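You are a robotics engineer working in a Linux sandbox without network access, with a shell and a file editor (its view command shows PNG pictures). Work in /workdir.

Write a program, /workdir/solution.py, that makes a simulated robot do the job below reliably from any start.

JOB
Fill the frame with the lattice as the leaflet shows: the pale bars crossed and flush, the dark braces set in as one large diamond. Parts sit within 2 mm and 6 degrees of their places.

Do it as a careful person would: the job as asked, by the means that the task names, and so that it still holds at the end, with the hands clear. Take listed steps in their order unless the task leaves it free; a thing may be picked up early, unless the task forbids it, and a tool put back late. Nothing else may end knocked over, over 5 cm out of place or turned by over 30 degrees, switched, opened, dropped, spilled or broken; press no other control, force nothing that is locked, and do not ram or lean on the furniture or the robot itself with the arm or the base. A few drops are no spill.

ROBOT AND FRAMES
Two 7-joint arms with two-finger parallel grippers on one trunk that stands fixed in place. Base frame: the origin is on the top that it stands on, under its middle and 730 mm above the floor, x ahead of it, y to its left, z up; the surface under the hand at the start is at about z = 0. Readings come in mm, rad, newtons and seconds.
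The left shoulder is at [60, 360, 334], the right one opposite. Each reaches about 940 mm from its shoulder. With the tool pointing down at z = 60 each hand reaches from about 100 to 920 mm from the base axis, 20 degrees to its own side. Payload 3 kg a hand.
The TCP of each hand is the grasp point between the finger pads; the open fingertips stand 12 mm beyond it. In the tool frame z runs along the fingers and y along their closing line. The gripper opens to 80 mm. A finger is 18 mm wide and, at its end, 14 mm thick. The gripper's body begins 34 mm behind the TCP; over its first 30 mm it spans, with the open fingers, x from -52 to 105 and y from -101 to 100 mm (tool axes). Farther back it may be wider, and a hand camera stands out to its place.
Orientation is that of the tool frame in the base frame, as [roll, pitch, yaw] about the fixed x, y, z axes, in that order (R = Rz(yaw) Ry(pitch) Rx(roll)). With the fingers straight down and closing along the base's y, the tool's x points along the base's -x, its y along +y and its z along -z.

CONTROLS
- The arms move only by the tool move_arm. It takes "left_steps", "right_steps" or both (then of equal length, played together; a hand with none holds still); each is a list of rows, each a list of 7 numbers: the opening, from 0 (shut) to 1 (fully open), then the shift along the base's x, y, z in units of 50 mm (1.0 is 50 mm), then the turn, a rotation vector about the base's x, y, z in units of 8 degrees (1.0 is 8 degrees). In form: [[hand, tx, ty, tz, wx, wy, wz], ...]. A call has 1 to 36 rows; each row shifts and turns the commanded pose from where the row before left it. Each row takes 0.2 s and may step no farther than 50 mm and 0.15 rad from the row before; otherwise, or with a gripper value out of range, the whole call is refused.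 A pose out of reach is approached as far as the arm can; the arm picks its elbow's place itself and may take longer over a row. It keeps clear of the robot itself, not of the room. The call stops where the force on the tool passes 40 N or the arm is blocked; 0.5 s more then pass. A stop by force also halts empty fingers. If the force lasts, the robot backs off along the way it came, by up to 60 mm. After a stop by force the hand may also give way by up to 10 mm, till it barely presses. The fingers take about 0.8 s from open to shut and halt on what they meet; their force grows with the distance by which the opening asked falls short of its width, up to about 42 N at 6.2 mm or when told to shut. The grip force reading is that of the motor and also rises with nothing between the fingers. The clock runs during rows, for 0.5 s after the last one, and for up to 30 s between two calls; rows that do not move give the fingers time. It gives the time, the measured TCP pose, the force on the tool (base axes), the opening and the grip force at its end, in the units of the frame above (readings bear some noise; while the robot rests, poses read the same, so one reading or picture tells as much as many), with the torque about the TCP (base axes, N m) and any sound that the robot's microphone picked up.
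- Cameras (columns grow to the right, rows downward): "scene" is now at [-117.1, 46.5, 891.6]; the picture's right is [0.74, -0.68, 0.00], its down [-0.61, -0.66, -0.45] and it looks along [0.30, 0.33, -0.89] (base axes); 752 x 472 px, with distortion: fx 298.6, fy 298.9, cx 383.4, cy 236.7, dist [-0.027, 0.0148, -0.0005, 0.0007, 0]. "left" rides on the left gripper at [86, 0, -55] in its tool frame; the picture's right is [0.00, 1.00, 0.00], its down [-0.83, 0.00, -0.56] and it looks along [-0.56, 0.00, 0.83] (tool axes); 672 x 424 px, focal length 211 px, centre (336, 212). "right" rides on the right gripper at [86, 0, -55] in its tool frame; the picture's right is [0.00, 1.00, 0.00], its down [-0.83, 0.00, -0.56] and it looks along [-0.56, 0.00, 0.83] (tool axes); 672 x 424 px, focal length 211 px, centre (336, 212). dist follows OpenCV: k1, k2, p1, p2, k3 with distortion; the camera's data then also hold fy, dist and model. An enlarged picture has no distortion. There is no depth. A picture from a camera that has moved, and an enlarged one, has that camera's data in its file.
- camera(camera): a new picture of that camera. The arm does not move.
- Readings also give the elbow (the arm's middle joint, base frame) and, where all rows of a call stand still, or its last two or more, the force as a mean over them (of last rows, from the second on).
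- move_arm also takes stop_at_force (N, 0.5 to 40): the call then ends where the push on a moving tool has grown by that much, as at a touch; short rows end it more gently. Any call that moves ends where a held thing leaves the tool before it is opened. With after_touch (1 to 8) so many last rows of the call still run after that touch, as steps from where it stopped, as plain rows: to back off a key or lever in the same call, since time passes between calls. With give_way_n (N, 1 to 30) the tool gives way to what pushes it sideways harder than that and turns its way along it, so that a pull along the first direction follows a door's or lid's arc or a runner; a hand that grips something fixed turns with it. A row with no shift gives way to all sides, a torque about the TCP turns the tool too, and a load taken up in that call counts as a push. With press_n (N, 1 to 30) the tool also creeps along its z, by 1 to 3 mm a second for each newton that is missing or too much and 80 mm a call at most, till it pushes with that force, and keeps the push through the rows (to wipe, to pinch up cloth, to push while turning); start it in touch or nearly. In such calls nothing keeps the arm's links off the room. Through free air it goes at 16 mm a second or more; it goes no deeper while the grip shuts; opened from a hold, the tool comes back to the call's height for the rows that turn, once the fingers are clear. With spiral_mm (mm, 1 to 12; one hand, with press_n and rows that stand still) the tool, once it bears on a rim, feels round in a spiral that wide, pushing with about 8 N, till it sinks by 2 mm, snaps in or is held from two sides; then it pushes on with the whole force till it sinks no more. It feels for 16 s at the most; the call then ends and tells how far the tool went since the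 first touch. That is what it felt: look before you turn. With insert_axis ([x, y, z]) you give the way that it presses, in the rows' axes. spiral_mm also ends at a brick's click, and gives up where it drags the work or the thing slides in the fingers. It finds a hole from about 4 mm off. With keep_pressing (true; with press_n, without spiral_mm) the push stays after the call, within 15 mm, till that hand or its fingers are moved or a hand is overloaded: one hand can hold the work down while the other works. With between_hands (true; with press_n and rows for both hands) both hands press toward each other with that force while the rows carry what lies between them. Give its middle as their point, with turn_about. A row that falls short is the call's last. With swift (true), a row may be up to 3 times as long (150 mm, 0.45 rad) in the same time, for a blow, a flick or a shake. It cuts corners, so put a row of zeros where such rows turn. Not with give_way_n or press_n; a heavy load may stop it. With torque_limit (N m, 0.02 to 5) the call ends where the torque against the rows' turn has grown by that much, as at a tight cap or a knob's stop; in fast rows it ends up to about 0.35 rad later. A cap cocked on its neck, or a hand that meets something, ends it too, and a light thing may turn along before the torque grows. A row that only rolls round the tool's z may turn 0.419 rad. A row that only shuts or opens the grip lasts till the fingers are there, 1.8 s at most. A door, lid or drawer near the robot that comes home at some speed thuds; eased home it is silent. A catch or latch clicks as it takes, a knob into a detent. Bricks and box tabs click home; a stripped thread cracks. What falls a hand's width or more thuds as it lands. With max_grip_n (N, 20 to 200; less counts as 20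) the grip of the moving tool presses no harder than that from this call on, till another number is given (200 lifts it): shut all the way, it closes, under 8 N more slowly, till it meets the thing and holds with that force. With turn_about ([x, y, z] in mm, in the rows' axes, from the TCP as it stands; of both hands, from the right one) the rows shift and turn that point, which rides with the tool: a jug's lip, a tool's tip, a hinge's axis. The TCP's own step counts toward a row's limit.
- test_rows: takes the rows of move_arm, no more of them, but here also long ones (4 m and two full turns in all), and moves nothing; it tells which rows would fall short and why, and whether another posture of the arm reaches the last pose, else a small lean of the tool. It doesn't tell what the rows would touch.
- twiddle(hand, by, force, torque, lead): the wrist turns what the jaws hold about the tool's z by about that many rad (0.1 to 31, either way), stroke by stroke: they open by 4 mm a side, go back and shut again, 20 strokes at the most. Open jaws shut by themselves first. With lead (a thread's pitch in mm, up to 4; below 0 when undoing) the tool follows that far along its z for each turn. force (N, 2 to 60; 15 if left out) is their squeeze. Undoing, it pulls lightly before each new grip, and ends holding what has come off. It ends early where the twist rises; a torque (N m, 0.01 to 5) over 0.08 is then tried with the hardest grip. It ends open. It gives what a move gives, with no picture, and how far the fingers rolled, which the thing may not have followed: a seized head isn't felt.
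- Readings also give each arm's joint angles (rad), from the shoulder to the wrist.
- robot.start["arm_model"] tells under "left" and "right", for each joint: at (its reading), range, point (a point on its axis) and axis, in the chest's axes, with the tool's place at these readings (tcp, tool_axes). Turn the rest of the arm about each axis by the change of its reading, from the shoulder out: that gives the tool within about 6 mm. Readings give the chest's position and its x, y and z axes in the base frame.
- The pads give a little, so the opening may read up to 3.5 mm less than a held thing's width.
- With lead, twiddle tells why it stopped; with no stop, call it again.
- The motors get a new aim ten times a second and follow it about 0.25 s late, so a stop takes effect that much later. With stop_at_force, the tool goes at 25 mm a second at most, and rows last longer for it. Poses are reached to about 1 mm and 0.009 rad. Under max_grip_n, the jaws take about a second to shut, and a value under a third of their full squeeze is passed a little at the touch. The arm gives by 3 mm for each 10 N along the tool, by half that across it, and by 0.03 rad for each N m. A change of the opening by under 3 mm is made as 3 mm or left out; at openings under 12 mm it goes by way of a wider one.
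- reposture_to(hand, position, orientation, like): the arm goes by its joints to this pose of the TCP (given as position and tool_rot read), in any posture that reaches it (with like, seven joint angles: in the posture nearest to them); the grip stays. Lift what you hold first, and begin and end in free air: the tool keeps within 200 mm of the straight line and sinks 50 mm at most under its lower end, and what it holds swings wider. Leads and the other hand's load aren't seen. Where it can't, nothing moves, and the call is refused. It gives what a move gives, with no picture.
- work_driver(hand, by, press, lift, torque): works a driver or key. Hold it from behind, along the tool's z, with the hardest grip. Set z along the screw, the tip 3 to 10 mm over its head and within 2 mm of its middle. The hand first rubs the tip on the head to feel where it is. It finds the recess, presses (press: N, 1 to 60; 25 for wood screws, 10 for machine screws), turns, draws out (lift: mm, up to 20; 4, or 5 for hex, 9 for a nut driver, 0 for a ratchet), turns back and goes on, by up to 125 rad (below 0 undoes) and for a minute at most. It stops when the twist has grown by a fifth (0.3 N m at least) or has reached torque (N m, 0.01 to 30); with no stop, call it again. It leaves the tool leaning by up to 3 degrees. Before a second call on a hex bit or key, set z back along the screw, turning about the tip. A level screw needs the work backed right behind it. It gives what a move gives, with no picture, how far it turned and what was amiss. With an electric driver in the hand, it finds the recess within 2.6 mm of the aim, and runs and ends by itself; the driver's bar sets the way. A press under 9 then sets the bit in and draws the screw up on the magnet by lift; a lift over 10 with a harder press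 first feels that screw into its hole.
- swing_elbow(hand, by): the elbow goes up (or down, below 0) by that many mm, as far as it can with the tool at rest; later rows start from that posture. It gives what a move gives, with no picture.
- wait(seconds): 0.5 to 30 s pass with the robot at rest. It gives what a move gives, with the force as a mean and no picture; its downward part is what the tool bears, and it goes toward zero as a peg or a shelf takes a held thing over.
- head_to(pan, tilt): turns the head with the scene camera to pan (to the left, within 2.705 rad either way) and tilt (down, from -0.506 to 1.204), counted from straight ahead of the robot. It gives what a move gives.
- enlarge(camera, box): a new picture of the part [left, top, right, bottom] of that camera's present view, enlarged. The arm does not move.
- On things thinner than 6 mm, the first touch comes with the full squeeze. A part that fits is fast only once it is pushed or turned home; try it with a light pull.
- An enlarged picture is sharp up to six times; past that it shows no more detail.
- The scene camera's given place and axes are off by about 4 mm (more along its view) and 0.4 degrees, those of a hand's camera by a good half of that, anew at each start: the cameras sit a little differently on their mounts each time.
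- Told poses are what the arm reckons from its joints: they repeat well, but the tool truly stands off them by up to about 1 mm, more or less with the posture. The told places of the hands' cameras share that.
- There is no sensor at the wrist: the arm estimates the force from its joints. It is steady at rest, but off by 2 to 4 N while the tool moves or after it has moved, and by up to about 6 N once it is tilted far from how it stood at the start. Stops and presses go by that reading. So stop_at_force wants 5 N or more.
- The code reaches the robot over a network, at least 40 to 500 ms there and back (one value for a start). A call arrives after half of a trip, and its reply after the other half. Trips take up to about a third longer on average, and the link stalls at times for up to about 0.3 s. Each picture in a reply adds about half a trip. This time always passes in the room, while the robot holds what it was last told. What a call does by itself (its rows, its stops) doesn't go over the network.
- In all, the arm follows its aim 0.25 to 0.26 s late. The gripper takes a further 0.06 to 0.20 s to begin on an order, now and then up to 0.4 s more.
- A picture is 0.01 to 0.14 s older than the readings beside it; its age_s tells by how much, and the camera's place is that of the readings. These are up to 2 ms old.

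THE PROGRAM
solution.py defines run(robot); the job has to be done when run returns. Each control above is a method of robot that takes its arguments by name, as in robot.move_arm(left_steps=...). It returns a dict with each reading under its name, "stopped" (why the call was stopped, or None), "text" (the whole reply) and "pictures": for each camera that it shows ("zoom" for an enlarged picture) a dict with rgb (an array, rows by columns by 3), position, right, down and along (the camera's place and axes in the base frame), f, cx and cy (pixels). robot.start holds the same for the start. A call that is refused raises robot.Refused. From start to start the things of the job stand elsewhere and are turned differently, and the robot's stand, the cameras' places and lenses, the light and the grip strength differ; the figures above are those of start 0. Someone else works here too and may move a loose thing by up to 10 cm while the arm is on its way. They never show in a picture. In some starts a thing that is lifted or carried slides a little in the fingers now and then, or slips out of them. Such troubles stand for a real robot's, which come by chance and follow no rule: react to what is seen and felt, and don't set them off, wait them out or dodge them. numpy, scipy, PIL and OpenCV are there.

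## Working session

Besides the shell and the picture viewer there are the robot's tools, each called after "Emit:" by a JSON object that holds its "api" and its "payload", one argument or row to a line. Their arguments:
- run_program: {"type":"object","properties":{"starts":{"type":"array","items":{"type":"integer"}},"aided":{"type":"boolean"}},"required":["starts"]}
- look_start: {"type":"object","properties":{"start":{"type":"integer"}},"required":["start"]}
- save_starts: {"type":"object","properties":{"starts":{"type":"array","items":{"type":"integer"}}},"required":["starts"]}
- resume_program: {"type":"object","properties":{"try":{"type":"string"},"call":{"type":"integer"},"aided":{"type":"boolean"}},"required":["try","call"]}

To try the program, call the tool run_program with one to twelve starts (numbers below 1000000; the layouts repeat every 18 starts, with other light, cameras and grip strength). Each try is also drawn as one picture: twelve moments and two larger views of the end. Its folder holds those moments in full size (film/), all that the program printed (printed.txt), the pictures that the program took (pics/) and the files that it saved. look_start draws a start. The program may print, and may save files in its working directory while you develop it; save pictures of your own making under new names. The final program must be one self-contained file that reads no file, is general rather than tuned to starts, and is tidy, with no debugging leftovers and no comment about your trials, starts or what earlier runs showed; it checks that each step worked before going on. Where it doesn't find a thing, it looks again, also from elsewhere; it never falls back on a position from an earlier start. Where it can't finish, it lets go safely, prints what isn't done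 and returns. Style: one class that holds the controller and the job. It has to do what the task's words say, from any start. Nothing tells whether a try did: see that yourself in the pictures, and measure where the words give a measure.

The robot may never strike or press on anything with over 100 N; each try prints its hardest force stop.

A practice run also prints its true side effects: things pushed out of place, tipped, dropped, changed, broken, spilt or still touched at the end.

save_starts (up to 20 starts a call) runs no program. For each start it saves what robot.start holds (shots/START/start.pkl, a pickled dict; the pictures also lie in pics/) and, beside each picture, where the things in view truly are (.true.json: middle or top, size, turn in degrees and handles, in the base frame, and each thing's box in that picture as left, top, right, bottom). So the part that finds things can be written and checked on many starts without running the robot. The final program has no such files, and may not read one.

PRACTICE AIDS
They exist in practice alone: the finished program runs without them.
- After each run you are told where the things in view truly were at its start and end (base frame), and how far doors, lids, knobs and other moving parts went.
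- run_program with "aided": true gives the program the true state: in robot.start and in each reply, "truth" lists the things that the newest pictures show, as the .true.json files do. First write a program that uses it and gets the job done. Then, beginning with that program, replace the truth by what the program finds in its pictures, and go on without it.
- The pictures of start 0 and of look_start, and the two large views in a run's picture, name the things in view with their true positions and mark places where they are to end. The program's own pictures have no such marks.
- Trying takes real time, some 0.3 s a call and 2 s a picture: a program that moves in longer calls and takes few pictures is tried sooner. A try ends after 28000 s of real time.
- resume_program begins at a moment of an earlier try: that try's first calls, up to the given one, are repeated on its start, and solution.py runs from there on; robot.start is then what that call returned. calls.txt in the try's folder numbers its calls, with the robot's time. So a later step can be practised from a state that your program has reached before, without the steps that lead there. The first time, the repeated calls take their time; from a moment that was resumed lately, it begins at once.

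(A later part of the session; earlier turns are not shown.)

```bash
cd /workdir; cat src/40_fit.py src/45_parts.py
```

```text
    # ------------------------------------------------------------- model fitting

    def trace(self, view, field, pose, points, along, inside, reach):
        """Find a model's edges in a picture: where field rises towards their inner side, within reach pixels.

        Gives the model points that met an edge, the edges' normals and places, and their steepness.
        """
        at, ahead, within = (self.project(view, carry(pose, p)) for p in (points, points + along, points + inside))
        normal = (ahead - at)[:, ::-1] * [1, -1]
        normal *= (np.sign(np.sum(normal * (within - at), axis=1)) / (length(normal, axis=1) + 1e-9))[:, None]
        steps = np.arange(-reach - 2, reach + 2.1, 0.5)
        probes = np.float32(at[:, None] + steps[:, None] * normal[:, None])
        profile = ndimage.map_coordinates(field, probes.transpose(2, 0, 1)[::-1], order=1, cval=math.nan)
        slope = ndimage.gaussian_filter1d(profile, 1.6, axis=1, order=1, mode="nearest") * 2
        seen = np.isfinite(slope).all(axis=1)
        slope = np.nan_to_num(slope)
        best = 4 + np.argmax((slope * (1 - 0.5 * (steps / (reach + 2)) ** 2))[:, 4:-4], axis=1)
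        before, peak, after = (slope[np.arange(len(at)), best + k] for k in (-1, 0, 1))
        offset = steps[best] + np.clip(0.25 * (after - before) / np.maximum(2 * peak - before - after, 1e-6), -0.5, 0.5)
        place = np.sum(normal * at, axis=1) + offset
        return SimpleNamespace(view=view, points=points[seen], normal=normal[seen], place=place[seen], steep=peak[seen])

    @staticmethod
    def settle(state, spread, traces, in_camera, slack):
        """Adjust state, expected within spread of zero, till the model's edges lie on the traced ones.

        in_camera(state, view) is the model's pose in a camera. Also gives each edge point's miss in pixels.
        """
        def misses(trial):
            local = [carry(in_camera(trial, t.view), t.points) for t in traces]
            return np.concatenate([np.sum((t.view.centre + t.view.f * p[:, :2] / p[:, 2:]) * t.normal, axis=1) - t.place
                                   for t, p in zip(traces, local)])

        trust = np.concatenate([t.trust for t in traces])
        miss = misses(state)
        slope = np.array([misses(state + nudge) - miss for nudge in np.eye(len(state)) * 0.01]).T * 100
        prior, step = np.diag(np.array(spread, float) ** -2), np.zeros(len(state))
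        for width in slack * np.array([2.0, 1.0, 0.5, 0.3, 0.3]):
            weight = trust / (1 + ((miss + slope @ step) / width) ** 2) ** 2
            step = -np.linalg.solve(slope.T * weight @ slope + prior, slope.T @ (weight * miss) + prior @ state)
        return state + step, miss + slope @ step

    def floor_edges(self, view, frame):
        """Points on the outlines of the green floor that the view sees in each empty cell."""
        eye = (inverse(frame) @ self.eye(view))[:3, 3]
        points, along, inside = [], [], []
        for low, high in self.open_cells():
            thrown = [eye[:2] + (corner - eye[:2]) * (eye[2] - FLOOR_Z) / (eye[2] - TOP_Z + 0.4) for corner in (low, high)]
            seen = np.maximum(low, thrown[0]), np.minimum(high, thrown[1])
            if (seen[1] - seen[0]).min() < 8:
                continue
            for axis, side in itertools.product((0, 1), (0, 1)):
                edge = np.zeros((max(2, int((seen[1] - seen[0])[1 - axis] / 3)), 3))
                edge[:, 1 - axis] = np.linspace(seen[0][1 - axis] + 3, seen[1][1 - axis] - 3, len(edge))
                edge[:, axis], edge[:, 2] = seen[side][axis], FLOOR_Z
                if seen[side][axis] == thrown[side][axis]:
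                    edge = eye + (edge - eye) * (eye[2] - TOP_Z + 0.4) / (eye[2] - FLOOR_Z)
                points.append(edge)
                along.append(np.tile(np.eye(3)[1 - axis], (len(edge), 1)))
                inside.append(np.tile(np.eye(3)[axis] * (1 - 2 * side), (len(edge), 1)))
        return [np.concatenate(rows or [np.zeros((0, 3))]) for rows in (points, along, inside)]

    def open_cells(self):
        """The lower and upper corners of the cells between the bars that are in, without those that have a brace."""
        walls = [[-INNER - THICK / 2, INNER + THICK / 2] for _ in range(2)]
        for place in self.places:
            if place.done and place.kind == "bar":
                across = int(abs(place.pose[0, 0]) > 0.5)
                walls[across].append(place.pose[across, 3])
        braces = [place.pose[:2, 3] for place in self.places if place.done and place.kind == "brace"]
        for xs, ys in itertools.product(*(itertools.pairwise(sorted(wall)) for wall in walls)):
            low, high = np.array([xs[0], ys[0]]) + THICK / 2, np.array([xs[1], ys[1]]) - THICK / 2
            if not any((low < brace).all() and (brace < high).all() for brace in braces):
                yield low, high

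    def trace_floor(self, view, frame, reach):
        found = self.trace(view, -self.likeness(view, "held"), frame, *self.floor_edges(view, frame), reach)
        found.trust = np.clip(found.steep / 0.05 - 0.5, 0, 1)
        return found

    def fit_frame(self, view, frame, spread, reaches):
        """The frame's pose as this view has it; None where its floor is not there."""
        state = np.zeros(6)
        for reach in reaches:
            found = self.trace_floor(view, frame @ screw(state), reach)
            if found.trust.sum() < 20:
                return None
            state, miss = self.settle(state, spread, [found], lambda s, v: inverse(self.eye(v)) @ frame @ screw(s), reach)
        return frame @ screw(state) if np.sum(found.trust * (np.abs(miss) < 2.5)) > 0.35 * len(miss) else None

    def fit_mount(self, views):
        """Find how a hand's camera sits on its mount, from views of the frame with the wrist turned differently."""
        hand, frame, state = views[0].hand, self.frame, np.zeros(12)
        for reach in (20, 10, 5, 3):
            found = [self.trace_floor(view, frame @ screw(state[:6]), reach) for view in views]
            state, miss = self.settle(state, (8, 8, 0.05, 0.05, 0.05, 2, 2, 2, 5, 0.25, 0.25, 0.25), found,
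                                      lambda s, v: inverse(v.told @ screw(s[6:])) @ frame @ screw(s[:6]), reach)
            self.mount[hand] = screw(state[6:])
        self.frame = frame @ shift(*state[:2]) @ turn(z=state[5])
        return np.mean(np.abs(miss) < 2.0) > 0.6

    # -------------------------------------------------------------- finding parts

    def region(self, view, pose, corners, margin=0):
        """The pixels that a convex body with these corners covers."""
        mask = np.zeros(view.rgb.shape[:2], np.uint8)
        points = carry(pose, corners)
        if carry(inverse(self.eye(view)), points)[:, 2].min() > 5:
            hull = np.int32(cv2.convexHull(np.float32(self.project(view, points))).round())
            cv2.polylines(cv2.fillConvexPoly(mask, hull, 1), [hull], True, 1, 2 * margin + 1)
        return mask > 0

    def learn_tint(self, view):
        """Take the grey board, which is the bluest thing round the frame, as this camera's colour reference."""
        logs = np.log(cv2.GaussianBlur(view.rgb, (0, 0), 1.5))
        ring = [self.region(view, self.frame, grid((-130, 160), ys, [BOARD_Z])) for ys in ((-185, -130), (130, 170))]
        board = logs[ring[0] | ring[1]]
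        blue = board[:, 2] - board[:, 0]
        self.tint[view.hand] = np.median(board[blue >= np.percentile(blue, 40)], axis=0)

    def colours(self, view, blur=0.8):
        """Redness, blueness and brightness of a picture, as logarithms relative to the board's."""
        red, green, blue = cv2.split(np.log(cv2.GaussianBlur(view.rgb, (0, 0), blur)) - self.tint[view.hand])
        return red - green, blue - green, green

    def likeness(self, view, kind):
        """How much each pixel looks like a brace, like the lit face of a bar, or like a held part over the green floor."""
        if kind == "held":
            return cv2.GaussianBlur(view.rgb[..., 0] - view.rgb[..., 1], (0, 0), 0.8) * (2.5 / view.rgb[..., 1].mean())
        if kind not in view.likeness:
            red, blue, bright = self.colours(view)
            if kind == "brace":
                score = np.minimum(20 * (red + blue) + 8 * red - 3 * bright - 4.4, 25 * (red - 0.12))
            else:
                shade = np.minimum(cv2.resize(ndimage.median_filter(bright[::8, ::8], 17), bright.shape[::-1]) + 0.25, 0)
                score = np.minimum.reduce([20 * (bright - shade - 0.27), 80 * (0.175 - red), 60 * (red - 0.02)])
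            view.likeness[kind] = 0.5 + 0.5 * np.tanh(score / 2)
        return view.likeness[kind]

    @staticmethod
    def corners(kind):
        """A part's corners: its upper and lower edges are chamfered, and a brace is pointed at both ends."""
        rings = []
        for top, cut in ((TALL / 2 - CHAMFER, 0), (TALL / 2, CHAMFER)):
            half, side = LENGTH[kind] / 2 - cut, THICK / 2 - cut
            if kind == "brace":
                rings.append(grid((0.4 * cut - half, half - 0.4 * cut), [0], (-top, top)))
                half = LENGTH[kind] / 2 - THICK / 2
            rings.append(grid((-half, half), (-side, side), (-top, top)))
        return np.concatenate(rings)

    def outline(self, view, kind, pose, whole):
        """Points round a part as the view sees it, or round its upper face only, with their edges' directions."""
        corners = self.corners(kind)
        if not whole:
            up = 1 if self.lies_flat(pose) else 2
            corners = grid(*((-size, size) for size in corners.max(axis=0) - CHAMFER / 2))
            corners = corners[corners[:, up] * pose[2, up] > 0]
        hull = cv2.convexHull(np.float32(self.project(view, carry(pose, corners))), returnPoints=False)[:, 0]
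        points, along = [], []
        for start, end in zip(corners[hull], corners[np.roll(hull, 1)]):
            size = length(end - start)
            count = int(np.clip(size / 0.8, 1, max(6, size / 2.5)))
            points += [start + (end - start) * (k + 1) / (count + 1) for k in range(count)]
            along += [(end - start) / size] * count
        points = np.array(points)
        return points, np.array(along), (corners.mean(axis=0) - points) * 0.1

    def in_sight(self, view, points):
        """Which points no step of the ground hides from a view."""
        rays = self.eye(view)[:3, 3] - points
        probes = points + rays / length(rays, axis=1, keepdims=True) * np.array([3.0, 6.0, 9.0, 13.0])[:, None, None]
        return (self.heights(self.ground, probes) < probes[..., 2] + 0.5).all(axis=0)

    def fit_part(self, kind, pose, views, spread, reaches=(6, 3, 1.5, 1), fingers=None):
        """A part's pose refined in these views, and the share of its outline that they bear out.

        The reaches are in mm. Of a loose bar only the lit upper face stands out. A part that is held by a tool
        at the pose fingers is seen whole against the green floor, as far as it sticks out towards the camera.
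        """
        state, share, held = np.zeros(6), 0.0, fingers is not None
        for reach in reaches:
            now, found = pose @ screw(state), []
            for view in views:
                scale = view.f / max(carry(inverse(self.eye(view)), now[None, :3, 3])[0, 2], 40.0)
                edges = self.outline(view, kind, now, whole=held or kind == "brace")
                points = carry(now, edges[0])
                keep = carry(inverse(fingers), points)[:, 0] > PAD_HALF + 3 if held else self.in_sight(view, points)
                if keep.sum() < 9:
                    continue
                seen = self.trace(view, self.likeness(view, "held" if held else kind), now,
                                  *(rows[keep] for rows in edges), max(2, round(reach * scale)))
                seen.weight = np.where(np.abs(seen.points[:, 0]) > LENGTH[kind] / 2 - 2, 3.0, 1.0)
                seen.clear, seen.scale = np.clip(seen.steep / 0.06 - 0.5, 0, 1), np.full(len(seen.steep), scale)
                seen.trust = seen.clear * seen.weight * 25 / keep.sum()
                seen.clear *= 1.0 if held else keep.mean() ** 0.4
                found += [seen] * (len(seen.points) > 8)
            if not found:
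                return pose, 0.0
            clear, scale, weight = (np.concatenate([vars(seen)[name] for seen in found]) for name in ("clear", "scale", "weight"))
            state, miss = self.settle(state, spread, found, lambda s, v: inverse(self.eye(v)) @ pose @ screw(s),
                                      max(3.0, reach * scale.mean()))
            share = np.average(clear * np.exp(-(miss / (0.8 + 0.8 * scale)) ** 2), weights=weight if kind == "bar" else None)
        return pose @ screw(state), share

    def fit_lengthwise(self, kind, pose, slides, *how, **options):
        """The best of the fits that begin so far along the part; a far one has to be clearly better."""
        fits = [self.fit_part(kind, pose @ shift(slide), *how, **options) for slide in slides]
        return max(fits, key=lambda fit: fit[1] - 0.002 * length(fit[0][:3, 3] - pose[:3, 3]))

    @staticmethod
    def lies_flat(pose):
        return abs(pose[2, 1]) > abs(pose[2, 2])

    def resting(self, kind, line, flat):
        """The ways a part may rest along the pose line, on its edge or flat: leaning on what is there, or level."""
        foot = grid(np.linspace(-0.48, 0.48, 49) * LENGTH[kind], np.linspace(-7, 7, 7) if flat else (-0.1, 0.1), [0])
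        line = levelled(line)
        foot[:, 2] = self.heights(self.solid, carry(line, foot if flat else foot * [1, 0, 0]))
        faces = ConvexHull(np.r_[foot, [[0, 0, -10]]]).equations
        faces = faces[faces[:, 2] > 0.001]
        *normal, offset = faces[np.argmin(-faces[:, 3] / faces[:, 2] - 0.01 * faces[:, 2])]
        lean = turn(y=heading([normal[2], normal[0]])) @ turn(x=-math.degrees(math.asin(normal[1])))
        bases = [shift(z=-offset / normal[2]) @ lean] if normal[2] > 0.8 else []
        if np.ptp(foot[:, 2]) > 0:
            bases.append(shift(z=foot[:, 2].min()))
        return [line @ base @ shift(z=(THICK if flat else TALL) / 2) @ turn(x=90 * flat) for base in bases]

    def fit_resting(self, kind, guess, views, asides):
        """The resting pose near a guess that fits the views best, and its share, less a little for what is unlikely."""
        views = [view for view in views if self.region(view, guess, self.corners(kind)).any()]
        line = levelled(guess)
        fits = []
        for flat, aside in itertools.product((False, True), asides):
            for start in self.resting(kind, line @ shift(y=aside), flat):
                leans = self.seat(start)[2, 2] < 0.9999
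                height, roll, pitch = np.array([0.7, 2 if flat else 0.5, 100 / LENGTH[kind]]) * (1 if leans else 0.02)
                spread = (10, height, 6, roll, 8, pitch) if flat else (10, 6, height, roll, pitch, 8)
                pose, share = self.fit_part(kind, start, views, spread)
                on_rails = not flat and carry(start, self.corners(kind))[:, 2].max() > BOARD_Z + TALL + 3
                buried = self.sunk(self.ground, self.seat(pose), self.footprint(kind, flat) * [0.9, 0.1, 1]) > 7
                fits.append((pose, share - 0.03 * leans - 0.1 * on_rails - 0.1 * buried))
        return max(fits, key=lambda fit: fit[1], default=(guess, 0.0))

    def notches_up(self, pose, views):
        """The bar's pose with z towards its notched edge."""
        flat = self.lies_flat(pose)
        up = pose if flat or pose[2, 2] > 0 else pose @ turn(x=180)
        along = (np.array([-PITCH, 0, PITCH])[:, None] + [-9, -7, -1.2, 0, 1.2, 7, 9]).ravel()

        def dip(view, y, z):
            bright = self.sample(view, self.colours(view)[2], carry(up, grid(along, [y], [z]))).reshape(3, 7)
            return bright[:, [0, 1, 5, 6]].mean(axis=1) - bright[:, 2:5].mean(axis=1)

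        face = math.copysign(THICK / 2, up[2, 1])
        dips = np.concatenate([dip(view, face, 4.5) - dip(view, face, -4.5) if flat else dip(view, 0, TALL / 2) - 0.05
                               for view in views])
        dips = dips[np.isfinite(dips)]
        return pose if len(dips) == 0 else up if np.median(dips) > 0 else up @ turn(x=180)

    def telling(self, view, kind):
        """The pixels of a view that can tell of a loose part: not the leaflets, nor fittings or known parts like it."""
        tall = cv2.warpPerspective(self.foreign, self.homography(view, shift(*MAP_CORNER)), view.rgb.shape[1::-1])
        clear = cv2.dilate(tall, np.ones((7, 7), np.uint8)) == 0
        if kind == "bar":
            rim = self.region(view, self.frame, grid((-OUTER, OUTER), (-OUTER, OUTER), [TOP_Z]))
            for x0, x1, y0, y1, top in FITTINGS:
                clear &= rim | ~self.region(view, self.frame, grid((x0, x1), (y0, y1), (BOARD_Z, top)), 2)
        else:
            for side in range(0, 360, 90):
                clear &= ~self.region(view, self.frame @ turn(z=side), grid([OUTER], (-OUTER, OUTER), (RAIL_Z, TOP_Z)))
        known = [self.frame @ place.pose for place in self.places if place.done and place.kind == kind]
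        for pose in known + [part.pose for part in self.parts if part.kind == kind]:
            clear &= ~self.region(view, pose, self.corners(kind), 2)
        return clear

    def evidence(self, views, masks, kind, corner, size, scale):
        """A plan of the bench: how well all views agree on this kind's colour, at the height where they agree best."""
        images = [cv2.blur(np.float32(np.dstack([self.likeness(view, kind) * mask, mask])), (2, 2))
                  for view, mask in zip(views, masks)]
        best = np.zeros(size[::-1], np.float32)
        for height in (4, 9, 14, 20, 26, 34, 44):
            total = sum(self.plan_view(view, image, corner @ shift(z=height), size, scale)
                        for view, image in zip(views, images))
            best = np.maximum(best, total[..., 0] / np.maximum(total[..., 1], 1.5))
        return 0.6 * best + 0.4 * cv2.GaussianBlur(best, (0, 0), 2.0)

    @staticmethod
    def best_stripe(plan, stripe):
        """The middle, direction and fullness of the fullest stripe of this length in a plan."""
        side = int(math.hypot(*plan.shape)) + 2
        best = (0.0, None, None)
        for angle in np.arange(0, 180, 170 / stripe):
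            spin = cv2.getRotationMatrix2D((plan.shape[1] / 2, plan.shape[0] / 2), angle, 1)
            spin[:, 2] += (side - np.array(plan.shape[::-1])) / 2
            _, fullness, _, at = cv2.minMaxLoc(cv2.blur(cv2.warpAffine(plan, spin, (side, side)), (stripe, 1)))
            if fullness > best[0]:
                best = (fullness, cv2.invertAffineTransform(spin) @ [*at, 1], angle)
        return best

    def find_parts(self, views, kind, least):
        """Further loose parts of one kind, whose outline the views bear out to at least this share."""
        known = [part for part in self.parts if part.kind == kind]
        wanted = sum(place.kind == kind and not place.done for place in self.places) - len(known)
        corner, size, scale = self.frame @ shift(-280, -540), (270, 540), 2.0
        masks = [self.telling(view, kind) for view in views]
        untried, found = np.ones(size[::-1], np.float32), []
        for _ in range(16 if wanted > 0 else 0):
            plan = self.evidence(views, masks, kind, corner, size, scale) * untried
            fullness, at, angle = self.best_stripe(plan, int(LENGTH[kind] / scale))
            if fullness < 0.3:
                break
            guess = corner @ shift(*at * scale, 15) @ turn(z=angle)
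            pose, share = self.fit_resting(kind, guess, views, (0, -4, 4, -9, 9))
            if share < 0.85:
                again = self.fit_resting(kind, pose, views, (0, -1.5, 1.5, -4, 4))
                pose, share = max((pose, share), again, key=lambda fit: fit[1])
            if kind == "bar":
                pose, share = self.fit_lengthwise(kind, pose, np.arange(-27, 28, 9), views, (6, 0.3, 0.3, 0.1, 0.1, 0.1))
            self.note(kind, fullness, unscrew(guess), pose, share)
            new = not any(self.overlap(kind, pose, other.pose) for other in known + found)
            if new and share > least and share * fullness > 0.25:
                found.append(SimpleNamespace(kind=kind, score=share * fullness, tries=0,
                                             pose=self.notches_up(pose, views) if kind == "bar" else pose))
                for view, mask in zip(views, masks):
                    mask &= ~self.region(view, pose, self.corners(kind), 2)
            else:
                ends = carry(inverse(corner) @ guess, grid((-LENGTH[kind] / 2, LENGTH[kind] / 2), [0], [0]))[:, :2]
                cv2.line(untried, *np.int32(np.rint(ends / scale)).tolist(), 0, 4)
        return sorted(found, key=lambda part: -part.score)[:wanted]

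    @staticmethod
    def overlap(kind, pose, other):
        """Whether two poses are findings of one and the same part."""
        offset = inverse(pose) @ other
        return abs(offset[0, 3]) < LENGTH[kind] * 0.6 and length(offset[1:3, 3]) < 8 and abs(offset[0, 0]) > 0.95

    def find_leaflets(self, views):
        """For each line across the bench, how far beyond the frame's middle the table is surely bare."""
        corner, size = self.frame @ shift(BOARD[1] + 6, -700), (130, 1400)
        votes = np.zeros(size[::-1] + (2,), np.float32)
        for view in views:
            red, blue, _ = self.colours(view, 1.0)
            other = np.hypot(red - 0.22, blue + 0.28) > 0.1
            votes += self.plan_view(view, np.float32(np.dstack([other, np.ones_like(other)])), corner, size)
        taken = np.uint8(votes[..., 0] >= 0.5 * votes[..., 1])
        taken = cv2.morphologyEx(taken, cv2.MORPH_CLOSE, np.ones((5, 5), np.uint8))
        taken = cv2.morphologyEx(taken, cv2.MORPH_OPEN, np.ones((41, 25), np.uint8), borderValue=0)
        foot = np.where(taken.any(axis=1), taken.argmax(axis=1), size[0])
        self.leaflet_foot = BOARD[1] + 3 + ndimage.minimum_filter1d(ndimage.median_filter(foot, 61), 15)

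    def note(self, *values):
        pass
```

```bash
cd /workdir; cat src/50_map.py src/55_survey.py src/60_plan.py
```

```text
    # ------------------------------------------------------- what is in the way

    @staticmethod
    def heights(raster, points):
        cell = np.clip(np.rint(points[..., :2] - MAP_CORNER).astype(int), 0, np.array(MAP_SIZE) - 1)
        return raster[cell[..., 1], cell[..., 0]]

    @staticmethod
    def stamp(raster, points, top):
        """Raise a height map to top over the outline of these points."""
        hull = cv2.convexHull(np.int32(np.rint(points[:, :2] - MAP_CORNER)))
        x, y, width, height = cv2.boundingRect(hull)
        patch = raster[max(y, 0):y + height, max(x, 0):x + width]
        mask = cv2.fillConvexPoly(np.zeros(patch.shape, np.uint8), hull - [max(x, 0), max(y, 0)], 1)
        np.maximum(patch, mask * top, out=patch, casting="unsafe")

    def draw_ground(self):
        """Draw the height map of everything but the loose parts, at a pixel a millimetre."""
        y, x = np.mgrid[:MAP_SIZE[1], :MAP_SIZE[0]].astype(np.float32) + MAP_CORNER[::-1, None, None]
        into = inverse(self.frame)
        ahead, aside = (into[k, 0] * x + into[k, 1] * y + into[k, 3] for k in (0, 1))
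        foot = self.leaflet_foot[np.clip(aside + 700, 0, len(self.leaflet_foot) - 1).astype(int)]
        ground = np.where(ahead >= foot, np.minimum((ahead - foot) * LEAFLET_SLOPE + 3, LEAFLET_Z), 0)
        ground[np.abs(aside) > BENCH_HALF] = LEAFLET_Z
        ground[ahead > WALL] = WALL_Z
        for arm in self.arms.values():
            ground[np.hypot(x - arm.base[0], y - arm.base[1]) < FOOT] = FOOT_Z
        self.foreign = np.uint8(ground > 0)
        for x0, x1, y0, y1, top in [BOARD, *FITTINGS, (-OUTER, OUTER, -OUTER, OUTER, TOP_Z)]:
            ground[(ahead >= x0) & (ahead <= x1) & (aside >= y0) & (aside <= y1)] = top
        ground[np.maximum(np.abs(ahead), np.abs(aside)) < INNER] = FLOOR_Z
        self.ground = np.float32(ground)
        for place in self.places:
            if place.done:
                self.stamp(self.ground, carry(self.frame @ place.pose, self.corners(place.kind)), TOP_Z)
        self.draw_parts()

    def draw_parts(self):
        """Add the loose parts, with a tight margin for the fingers and a wide one for the rest of the hand."""
        self.solid = self.ground.copy()
        for part in self.parts:
            ends = np.linspace(-0.5, 0.5, 9 if abs(part.pose[2, 0]) > 0.03 else 2) * LENGTH[part.kind]
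            for piece in itertools.pairwise(ends):
                corners = self.corners(part.kind)
                corners = carry(part.pose, np.c_[np.clip(corners[:, 0], *piece), corners[:, 1:]])
                self.stamp(self.solid, corners, corners[:, 2].max())
        self.tight, self.wide = (cv2.dilate(self.solid, np.ones((size, size), np.uint8)) for size in (3, 9))
        self.stamp(self.wide, carry(self.frame, grid((-OUTER, OUTER), (-OUTER, OUTER), [0])), TOP_Z)
        for arm in self.arms.values():
            cv2.circle(self.wide, np.int32(arm.base - MAP_CORNER).tolist(), FOOT_ROOM, FOOT_Z, cv2.FILLED)

    def take_off_map(self, part):
        self.parts = [other for other in self.parts if other is not part]
        self.draw_parts()

    @staticmethod
    def hand_shape():
        """Points on the shut fingers, and on the hand's body with its camera and the wrist."""
        finger = np.concatenate([grid(np.linspace(-PAD_HALF, PAD_HALF, 5), np.linspace(0.01, thick, 4), [z])
                                 for z, thick in ((TIP, 14), (4, 16.5), (-8, 20.5), (-22, 25))])
        body = [grid(xs, np.linspace(-101, 101, 18), [z])
                for xs, z in (((-15, -5, 5, 15), -34), ((-27, 27), -60), ((-31, 31), -100))]
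        body += [grid([x], (-14, 0, 14), [z]) for x, z in ((97, -49), (109, -70), (86, -56), (74, -63), (50, -70))]
        body += [grid((-52, -41, -30), np.linspace(-35, 35, 7), (-45, -83))]
        body += [carry(turn(z=angle), grid([55], [0], (-110, -160, -210, -260))) for angle in range(0, 360, 30)]
        return np.r_[finger, finger * [1, -1, 1]], np.concatenate(body)

    def fingers(self, gaps):
        return self.finger_points + np.sign(self.finger_points) * [0, 0.5, 0] * np.reshape(gaps, (-1, 1, 1))

    def sunk(self, raster, poses, points):
        """For each pose, how deep the deepest of its points lies in a height map."""
        points = carry(poses, points)
        return (self.heights(raster, points) - points[..., 2]).max(axis=-1)

    def footprint(self, kind, flat, margin=0.0):
        """Points over a part's underside, in axes that have z up however it lies."""
        half, side, below = LENGTH[kind] / 2, (TALL if flat else THICK) / 2, (THICK if flat else TALL) / 2
        return grid(*(np.linspace(-size, size, int(size / 2) + 2) for size in (half + margin / 2, side + margin)), [-below])

    def lift_needed(self, hand, poses):
        points, held = np.r_[self.fingers(self.gap[hand])[0], self.body_points], self.held[hand]
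        if held:
            points = np.r_[points, carry(held.seat, self.footprint(held.kind, held.flat))]
        return np.maximum(self.sunk(self.wide, poses, points) + 15, 0)

    # -------------------------------------------------------------- looking round

    def look_from(self, place, turns, box=None):
        """A picture with a hand's camera at or near this place, by the arm and the turn of the tool that suit best."""
        ways = list(itertools.product(turns, (0, 45, 90)))
        poses = np.array([shift(*place) @ shift(out) @ spin @ DOWN @ shift(*-CAMERA[:3, 3]) for spin, out in ways])
        options = [(strain + 0.3 * self.parked[hand] + 0.03 * k + ways[k][1] / 30, hand, poses[k])
                   for hand in HANDS for k, strain in enumerate(self.reach(hand, poses, self.gap[hand], 0.0)[1] / 2)]
        for cost, hand, pose in sorted(options, key=lambda option: option[0])[:4]:
            if cost < np.inf and self.travel(hand, pose):
                return self.photo(hand, box)
        return None

    def find_frame(self):
        """Look for the frame from high above, from one place after another."""
        for place in ((300, 100, 500), (330, 300, 450), (330, -150, 450), (360, 500, 450), (330, -400, 450)):
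            view = self.look_from(place, [turn(y=15), turn(z=-45) @ turn(y=15), turn(z=45) @ turn(y=15)])
            frame = view and self.spot_frame(view)
            if frame is not None:
                self.frame, self.overview, self.parts = frame, view, []
                return self.draw_ground()
        raise Surprise("the frame is nowhere to be seen")

    def calibrate(self, hand):
        """Look at the frame with the wrist turned four ways, to learn the camera's seat and colours."""
        bearing, radius = self.to_polar(hand, (self.frame @ DOWN)[None])[0, :2]
        for height in (200, 230):
            poses = [self.from_polar(hand, bearing, np.clip(radius, 350, 720), height, twist) for twist in (-120, -40, 40, 120)]
            views = [self.photo(hand, [126, 0, 546, 265]) for pose in poses if self.travel(hand, pose)]
            if len(views) > 2 and self.fit_mount(views):
                self.learn_tint(views[1])
                return
        raise Surprise(f"the {hand} camera does not make out the frame")

    def survey(self):
        """Look along the whole board, and closely where a part was in doubt, and find the loose parts.

        Each survey looks from other places than the last. The plainest parts are found first, as others may lie on them.
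        """
        stagger, height = (1, -1)[self.surveys % 2], 260 + 25 * (self.surveys % 3)
        self.surveys += 1
        turns = [turn(z=yaw) @ turn(y=19) for yaw in (-90, 90)]
        spots = carry(self.frame, np.array([(27 - 30 * stagger * (-1) ** k, 120 * k - 420, height) for k in range(8)]))
        shots = [(spot, turns) for spot in spots]
        shots += [((min(x, 450) - 25, y + aside, 200), turns + [turn(y=19)]) for x, y in self.doubts[-2:] for aside in (-50, 50)]
        shots.sort(key=lambda shot: shot[0][1], reverse=self.parked["right"])
        views = [view for view in (self.look_from(*shot, WIDE) for shot in shots) if view]
        self.check_frame([view for view in views if length(view.told[:2, 3] - self.frame[:2, 3]) < 120])
        self.find_leaflets(views + [self.overview])
        self.parts, self.doubts = [], []
        self.draw_ground()
        for least, kind in itertools.product((0.7, 0.45), LENGTH):
            self.parts += self.find_parts(views, kind, least)
            self.draw_parts()

    def misfits(self, view, frame, places):
        """For each of these filled places, how much floor shows in it or is hidden beside it; nan if out of view."""
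        green = self.colours(view)[0] < -0.05
        bodies = [self.region(view, frame @ place.pose, self.corners(place.kind)) for place in places]
        floor, opening = (self.region(view, frame, grid((-INNER, INNER), (-INNER, INNER), [z])) for z in (FLOOR_Z, TOP_Z))
        bare = ndimage.binary_erosion(floor & opening & ~np.any(bodies, axis=0), iterations=2)
        for body in bodies:
            core, beside = ndimage.binary_erosion(body), ndimage.binary_dilation(body, iterations=9) & bare
            in_view = core.any() and beside.any() and body[1:-1, 1:-1].sum() == body.sum()
            yield green[core].mean() + (~green)[beside].mean() if in_view else math.nan

    def check_frame(self, views):
        """Keep up with the frame, should it have slid, and put it back, should it have ridden up.

        A part that is in is doubted where it looks wrong in all views.
        """
        seen = []
        for view in views:
            guess = self.spot_frame(view)
            if guess is None or length(guess[:2, 3] - self.frame[:2, 3]) < 16:
                guess = self.frame
            frame = self.fit_frame(view, guess, (5, 5, 3, 1, 1, 2), (24, 12, 6, 3))
            seen += [(view, frame)] * (frame is not None)
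        if not seen:
            self.overview = None
            raise Surprise("the frame is not where it was")
        off = np.median([unscrew(inverse(self.frame) @ frame) for _, frame in seen], axis=0)
        self.note("frame", off)
        if off[2] > RAISED and self.reseats < 8:
            self.reseats += 1
            self.reseat(self.frame @ screw(off))
            raise Surprise("the frame had ridden up on its cleats")
        if length(off * [1, 1, 0, 0, 0, 2]) > 2:
            self.frame = levelled(self.frame @ screw(off))
        filled = [place for place in self.places if place.done]
        for place, *misfits in zip(filled, *(self.misfits(view, frame, filled) for view, frame in seen)):
            self.note("check", place.kind, np.fmin.reduce(misfits) > 0.12, misfits)
            place.doubted = np.fmin.reduce(misfits) > 0.3

    def inspect(self):
        """Look at the finished lattice from two sides."""
        turns = [turn(z=yaw) @ turn(y=19) for yaw in (-90, 90)]
        views = [self.look_from(spot, turns, WIDE) for spot in carry(self.frame, grid([0], (-30, 30), [240]))]
        self.check_frame([view for view in views if view])

    # ------------------------------------------------------------------ planning

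    @staticmethod
    def seat(pose):
        """A part's pose turned about its length so that z is up, however it lies."""
        return max((pose @ turn(x=angle) for angle in (0, 90, 180, 270)), key=lambda turned: turned[2, 2])

    @staticmethod
    def grip_table(kind, flat):
        """All the ways to take a part from above, as tool poses in its seat's axes.

        With a skewed approach, the shutting fingers turn the part into the grip. A brace can also be taken by its ends,
        but a flat one only by fingers that hardly lean, since its points lie just above the ground.
        """
        width, height = (TALL, THICK) if flat else (THICK, TALL)
        depth = THICK - 0.7 if flat else 12.0 if kind == "bar" else 7.0
        spots = (0, 23, 46, 69, 84) if kind == "bar" else (0, 13, 19)
        rows = []
        for pitch, flip, play in itertools.product((0, -10, 10, -18, 18, -25, 25, -35, 35, -45, 45), (0, 180), (13.0, 7.0)):
            lean = math.radians(pitch)
            tips = shift(z=height / 2 - depth + PAD_HALF * abs(math.sin(lean))) @ turn(z=flip) @ turn(y=pitch) @ DOWN
            tool, cost = tips @ shift(z=-TIP), (pitch / 25) ** 2 + (1.0 if play < 10 else 0.0)
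            for spot, skew in itertools.product({*spots, *(-spot for spot in spots)}, (0, -25, 25, -45, 45)):
                twist = math.radians(abs(skew))
                gap = width / math.cos(twist) + 2 * (PAD_HALF + depth * abs(math.tan(lean))) * math.tan(twist) + play
                grip = shift(spot) @ tool
                off_centre = abs(spot) / LENGTH[kind]
                rows.append((shift(spot) @ turn(z=skew) @ tool, grip, gap, width, abs(skew),
                             cost + 16 * off_centre ** 2 + abs(skew) / 8))
            for aside in (0.0, -4.0, 4.0) if kind == "brace" else ():
                lowest = PAD_HALF * np.clip(pitch / (10 if flat else 30), -1, 1) * math.cos(lean) * (-1 if flip else 1)
                grip = turn(z=90) @ shift(aside * (1 if flat or pitch == 0 else 0.5) - lowest) @ tool
                if not flat or abs(pitch) <= 10 and aside * lowest <= 0:
                    rows.append((grip, grip, LENGTH[kind] + play, LENGTH[kind], 0.0,
                                 cost + 2 + abs(aside) / 3 + flat * abs(pitch) / 2))
        names = ("approach", "grip", "gap", "width", "skew", "cost")
        table = SimpleNamespace(**{name: np.array(column) for name, column in zip(names, zip(*rows))})
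        table.slack = 1.2 if flat else depth - 4.0
        return table

    def reach(self, hand, tools, gaps, slack):
        """Tool poses raised till the fingers clear all things, and their costs.

        The cost is infinite where that takes more than slack, where the body is in the way, or out of reach.
        """
        rise = np.maximum(self.sunk(self.tight, tools, self.fingers(gaps)) + 0.6, 0)
        tools = tools.copy()
        tools[:, 2, 3] += rise
        good = (rise <= slack) & (self.sunk(self.wide, tools, self.body_points) < -2)
        for other, pose in self.refused:
            if other == hand:
                good &= apart(tools, pose) > 30
        cost = np.full(len(tools), np.inf)
        if good.any():
            radius = length(tools[good, :2, 3] - self.arms[hand].base, axis=1)
            hardest = tools[good]
            hardest[radius < EASY_RADIUS, 2, 3] += HOVER
            cost[good] = 2 * self.posture(hand, hardest)[1] + (radius / 600) ** 3
        return tools, cost, rise

    def insertions(self, hand, places, grips):
        """For each grip, the cheapest way to one of these places: its cost, the place, and the part's seat there."""
        kind = places[0].kind
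        tips = carry(grips, np.array([[0, 0, TIP]]))[:, 0]
        upright = (np.abs(grips[:, 1, 1]) > 0.99) & (grips[:, 2, 2] < -0.87)
        near_end = LENGTH[kind] / 2 - tips[:, 0] * np.sign(grips[:, 0, 0])
        fit = upright & (np.abs(tips[:, 0]) < (75 if kind == "bar" else 8)) & (near_end < 85)
        ways = [(place, self.frame @ self.seat(place.pose) @ turn(z=yaw)) for place in places for yaw in (0, 180)]
        costs = np.full((len(ways), len(grips)), np.inf)
        for k, (place, seat) in enumerate(ways if fit.any() else []):
            under = carry(seat, self.footprint(kind, False))
            if (self.heights(self.solid, under) <= self.heights(self.ground, under)).all():
                costs[k, fit] = self.reach(hand, seat @ grips[fit], 15.0, 1.0 if kind == "bar" else 10.0)[1] + place.tries
        return costs.min(axis=0), [ways[k] for k in costs.argmin(axis=0)]

    @staticmethod
    def taking_spots(kind, grips):
        """For grips on a flat part, where along it the other hand can take it over; nan where it can't."""
        away = -np.sign(grips[:, 0, 2])
        spots = carry(grips, np.array([[0, 0, TIP]]))[:, 0, 0] - away * (27 if kind == "brace" else 45)
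        leaning = (np.abs(np.abs(grips[:, 0, 2]) - 0.42) < 0.08) & (np.abs(grips[:, 1, 1]) > 0.99)
        return np.where(leaning & (np.abs(spots) < LENGTH[kind] / 2 - 11), spots, math.nan)

    def onward(self, hand, places, flat):
        """For each grip of the table, the cost of what is still to do once a part is held so."""
        table = self.grips[places[0].kind, flat]
        if flat:
            return np.where(np.isnan(self.taking_spots(places[0].kind, table.grip)), RELAY, 0) + HAND_OVER + RELAY
        cost = np.full(len(table.cost), RELAY)
        square = table.skew == 0
        cost[square] = np.minimum(self.insertions(hand, places, table.grip[square])[0], RELAY)
        return cost

    @staticmethod
    def suits(part, place):
        """Whether a part, loose or held, can go to a place as it is or once it is stood up."""
        return part.kind == place.kind and (part.kind == "brace" or part.pose[2, 2] * place.pose[2, 2] > -0.7)

    def grasps(self, hand, part, rows=slice(None)):
        """Tool poses that take a part where it is with these rows of the grip table, their costs, and their rise.

        A grasp that has failed twice is not tried again.
        """
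        flat = self.lies_flat(part.pose)
        table, seat = self.grips[part.kind, flat], self.seat(part.pose)
        tools, cost, rise = self.reach(hand, seat @ table.approach[rows], table.gap[rows], table.slack)
        turned = tools @ inverse(table.grip[rows])
        swept = self.sunk(self.ground, turned, self.footprint(part.kind, flat)) + rise
        shut = self.sunk(self.ground, tools, self.fingers(table.width[rows] + 2))
        cost[(shut > 0) | (table.skew[rows] > 0) & (swept > 1.5)] = np.inf
        misses = sum(apart(tools, pose) < 10 for pose in self.missed)
        return tools, cost + table.cost[rows] + rise / 2 + np.where(misses < 2, 4 * misses, np.inf), rise

    def in_the_way(self, part):
        """Whether a part lies in or on the frame, or on top of another part."""
        line = carry(part.pose, grid(np.linspace(-0.5, 0.5, 60) * LENGTH[part.kind], [0], [0]))
        if np.abs(carry(inverse(self.frame), line)[:, :2]).max(axis=1).min() < INNER + 8:
            return True
        for other in self.parts:
            local = carry(inverse(self.seat(other.pose)), line)
            reach = np.array([LENGTH[other.kind], TALL if self.lies_flat(other.pose) else THICK]) / 2
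            if ((np.abs(local[:, :2]) < reach).all(axis=1) & (local[:, 2] > 3)).any():
                return True
        return False

    def plan(self, parts, places):
        """The cheapest grasp of one of these parts, with a view to these places; None if there is none."""
        plans = []
        for hand, flat in itertools.product(HANDS, {self.lies_flat(part.pose) for part in parts}):
            onward = self.onward(hand, places, flat)
            for part in parts:
                if self.lies_flat(part.pose) == flat:
                    _, cost, rise = self.grasps(hand, part)
                    cost += np.where(rise > 3, np.maximum(onward, RELAY), onward)
                    row = int(np.argmin(cost))
                    plans.append(SimpleNamespace(cost=cost[row] + 10 * part.tries, hand=hand, part=part, row=row))
        return min((plan for plan in plans if plan.cost < np.inf), key=lambda plan: plan.cost, default=None)

    def free_seats(self, kind, flat):
        """Seats on bare, level board or table, with room round them for the fingers."""
        spots = carry(self.frame, grid(np.arange(-200, 150, 25), np.arange(-500, 501, 25), [0]))
        spots = spots[np.abs(carry(inverse(self.frame), spots)[:, :2]).max(axis=1) > OUTER]
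        spots[:, 2] = self.heights(self.ground, spots)
        spots = spots[(spots[:, 2] <= BOARD_Z) & (self.heights(self.wide, spots) == spots[:, 2])]
        seats = np.tile([turn(z=yaw) for yaw in range(0, 360, 30)], (len(spots), 1, 1))
        seats[:, :3, 3] = np.repeat(spots, 12, axis=0) + [0, 0, (THICK if flat else TALL) / 2]
        under = carry(seats, self.footprint(kind, flat, 8.0))
        level = (self.heights(self.wide, under) < under[..., 2] + 0.1) & (self.heights(self.ground, under) > under[..., 2] - 0.1)
        return seats[level.all(axis=1)]

    def prospects(self, seats, places, flat, count):
        """For each seat, the cost of taking a part from there to one of the places, by the best so many grips."""
        table, best = self.grips[places[0].kind, flat], np.full(len(seats), 1000.0)
        for hand in HANDS:
            ahead = self.onward(hand, places, flat) + table.cost
            ahead[(table.skew > 0) | (table.gap < table.width + 10)] = np.inf
            for row in np.argsort(ahead)[:count]:
                best = np.minimum(best, self.reach(hand, seats @ table.approach[row], table.gap[row], 1.2)[1] + ahead[row])
        return best

    def resting_place(self, hand, places):
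        """The tool pose that sets the held part down where it is best taken on from; None if there is none."""
        held = self.held[hand]
        seats = self.free_seats(held.kind, held.flat)
        tools, cost, rise = self.reach(hand, seats @ inverse(held.seat), held.width + 12, 10.0)
        cost += length(seats[:, :2, 3] - self.aim[hand][:2, 3], axis=1) / 200 + 10 * rise
        good = np.flatnonzero(cost < np.inf)
        if len(good) == 0:
            return None
        good = good[::1 + len(good) // 500]
        return tools[good[np.argmin(cost[good] + self.prospects(seats[good], places, held.flat, 4))]]

    def meeting(self, giver, place):
        """Tool poses for the giver and the taker of the flat part in hand, so that it ends standing as place needs."""
        held, taker = self.held[giver], HANDS[giver == "left"]
        grip = inverse(held.seat)
        spot, away = self.taking_spots(held.kind, grip[None])[0], -np.sign(grip[0, 2])
        if np.isnan(spot):
            return None
        rolls = [roll for roll in (90, -90) if held.kind == "brace" or (turn(x=-roll) @ held.pose)[2, 2] * place.pose[2, 2] > 0]
        options = []
        for roll, yaw, tilt, x, y in itertools.product(rolls, range(0, 360, 20), (35, 45, 55), (300, 360, 420), (-150, -75, 0, 75, 150)):
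            seat = shift(x, y, 110) @ turn(z=yaw) @ turn(x=-math.copysign(tilt, roll))
            taken = turn(x=roll) @ shift(spot, 0, 0.5) @ turn(z=90 + 90 * away) @ turn(y=25) @ DOWN @ shift(z=-TIP)
            options.append((seat @ grip, seat @ taken, roll))
        gives, takes, rolls = (np.array(column) for column in zip(*options))
        facing = (takes - gives)[:, 1, 2] * np.sign(self.arms[giver].base[1])
        over_frame = np.abs(carry(inverse(self.frame), gives[:, :3, 3])[:, :2]).max(axis=1) < OUTER + 40
        cost = self.reach(giver, gives, 30.0, 0.0)[1] + self.reach(taker, takes, 24.0, 0.0)[1] - 2 * facing + 3 * over_frame
        best = np.argmin(np.where(facing > 0.5, cost, np.inf))
        return (gives[best], takes[best], rolls[best]) if cost[best] < np.inf and facing[best] > 0.5 else None

    @staticmethod
    def touches(pose, spots=((0, 0, 0),), yaws=range(0, 360, 15), inset=0.0):
        """Tool poses that set the shut fingertips on these spots of a pose, turned and leaning in all ways, and their costs.

        The first spots are the best. A leaning fingertip has its lowest edge on the spot, or by inset beyond it.
        """
        ways = grid(yaws, (0, -10, 10, -18, 18, -30, 30, -42, 42))
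        tools = np.array([turn(z=yaw) @ shift(inset * np.sign(pitch)) @ turn(y=pitch) @ DOWN
                          @ shift(PAD_HALF * np.sign(pitch), 0, -TIP) for yaw, pitch in ways])
        return (np.concatenate([pose @ shift(*spot) @ tools for spot in spots]),
                np.concatenate([(ways[:, 1] / 18) ** 2 + rank / 5 for rank in range(len(spots))]))

    def behind(self, seat, foot, way):
        """Tool poses with the shut fingertips just off the ground behind a part, square to its way, and their costs."""
        line = shift(*seat[:3, 3]) @ turn(z=heading(way))
        under = carry(inverse(line) @ seat, foot)
        spot = line @ shift(under[np.abs(under[:, 1]) < 16, 0].min() - 19, 0, under[:, 2].min() + 1.3)
        poses, cost = self.touches(spot, grid([0], (0, -4, 4), [0]), range(0, 360, 90), 4.0)
        return poses, np.where(poses[:, :3, 2] @ line[:3, 0] < 0.2, cost, np.inf)

    def slides(self, part, places):
        """Ways to slide a part to where a grip can take it, best first: hand, first pose, shift, and whether it pushes.

        A push from behind is surer than a rub on top, and both better than what has left the part where it was.
        Where no single slide is enough, the part goes towards the middle of the bench. It must be off the map.
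        """
        kind, flat, seat = part.kind, self.lies_flat(part.pose), self.seat(part.pose)
        ways = np.array([far * (self.frame @ turn(z=angle))[:3, 0]
                         for far, angle in grid((12, 25, 45, 75, 115, 165, 225), np.arange(0, 360, 11.25))])
        paths = np.array([[shift(*way * share) @ seat for share in np.linspace(0.1, 1, 10)] for way in ways])
        slim = self.footprint(kind, flat, -2.0)
        free = self.sunk(self.tight, paths, slim).max(axis=1) < max(self.sunk(self.tight, seat, slim), 0) + 1.5
        if not free.any():
            return
        ways = ways[free]
        ends = paths[free][:, [7, 9]] @ np.array([shift(y=off) @ turn(z=off * 90 / LENGTH[kind]) for off in (-2.5, 2.5)])
        costs = np.minimum(self.prospects(np.concatenate(ends), places, flat, 130), 150).reshape(-1, 2).mean(axis=1)
        costs += length(ways, axis=1) / 20 + (costs == 150) * length(ends[:, 1, :2, 3] - [300, 0], axis=1) / 5
        spots = grid(np.array([0, -0.2, 0.2, -0.38, 0.38]) * LENGTH[kind], (0, -4, 4), [(THICK if flat else TALL) / 2])
        on_top = self.touches(seat, spots)
        in_vain = [(way, pushing) for where, way, pushing in self.slid if length(where - seat[:3, 3]) < 8]
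        options = [(cost + 30 * (not pushing) + 40 * sum(how == pushing and abs(wrap(heading(old) - heading(way))) < 30
                                                         for old, how in in_vain), way, pushing)
                   for cost, way in zip(costs, ways) for pushing in (True, False)]
        for _, way, pushing in sorted(options, key=lambda option: option[0])[:120]:
            starts, cost = self.behind(seat, self.footprint(kind, flat), way) if pushing else on_top
            way = way * (1 + (5 if pushing else 10) / length(way))
            for share in np.linspace(0, 1, 8 if pushing else 2):
                cost = cost + np.array([self.reach(hand, shift(*way * share) @ starts, 0.0, 0.7)[1] for hand in HANDS]) / 4
            arm, row = np.unravel_index(np.argmin(cost), cost.shape)
            if cost[arm, row] < np.inf:
                yield HANDS[arm], starts[row], shift(*way), pushing
```

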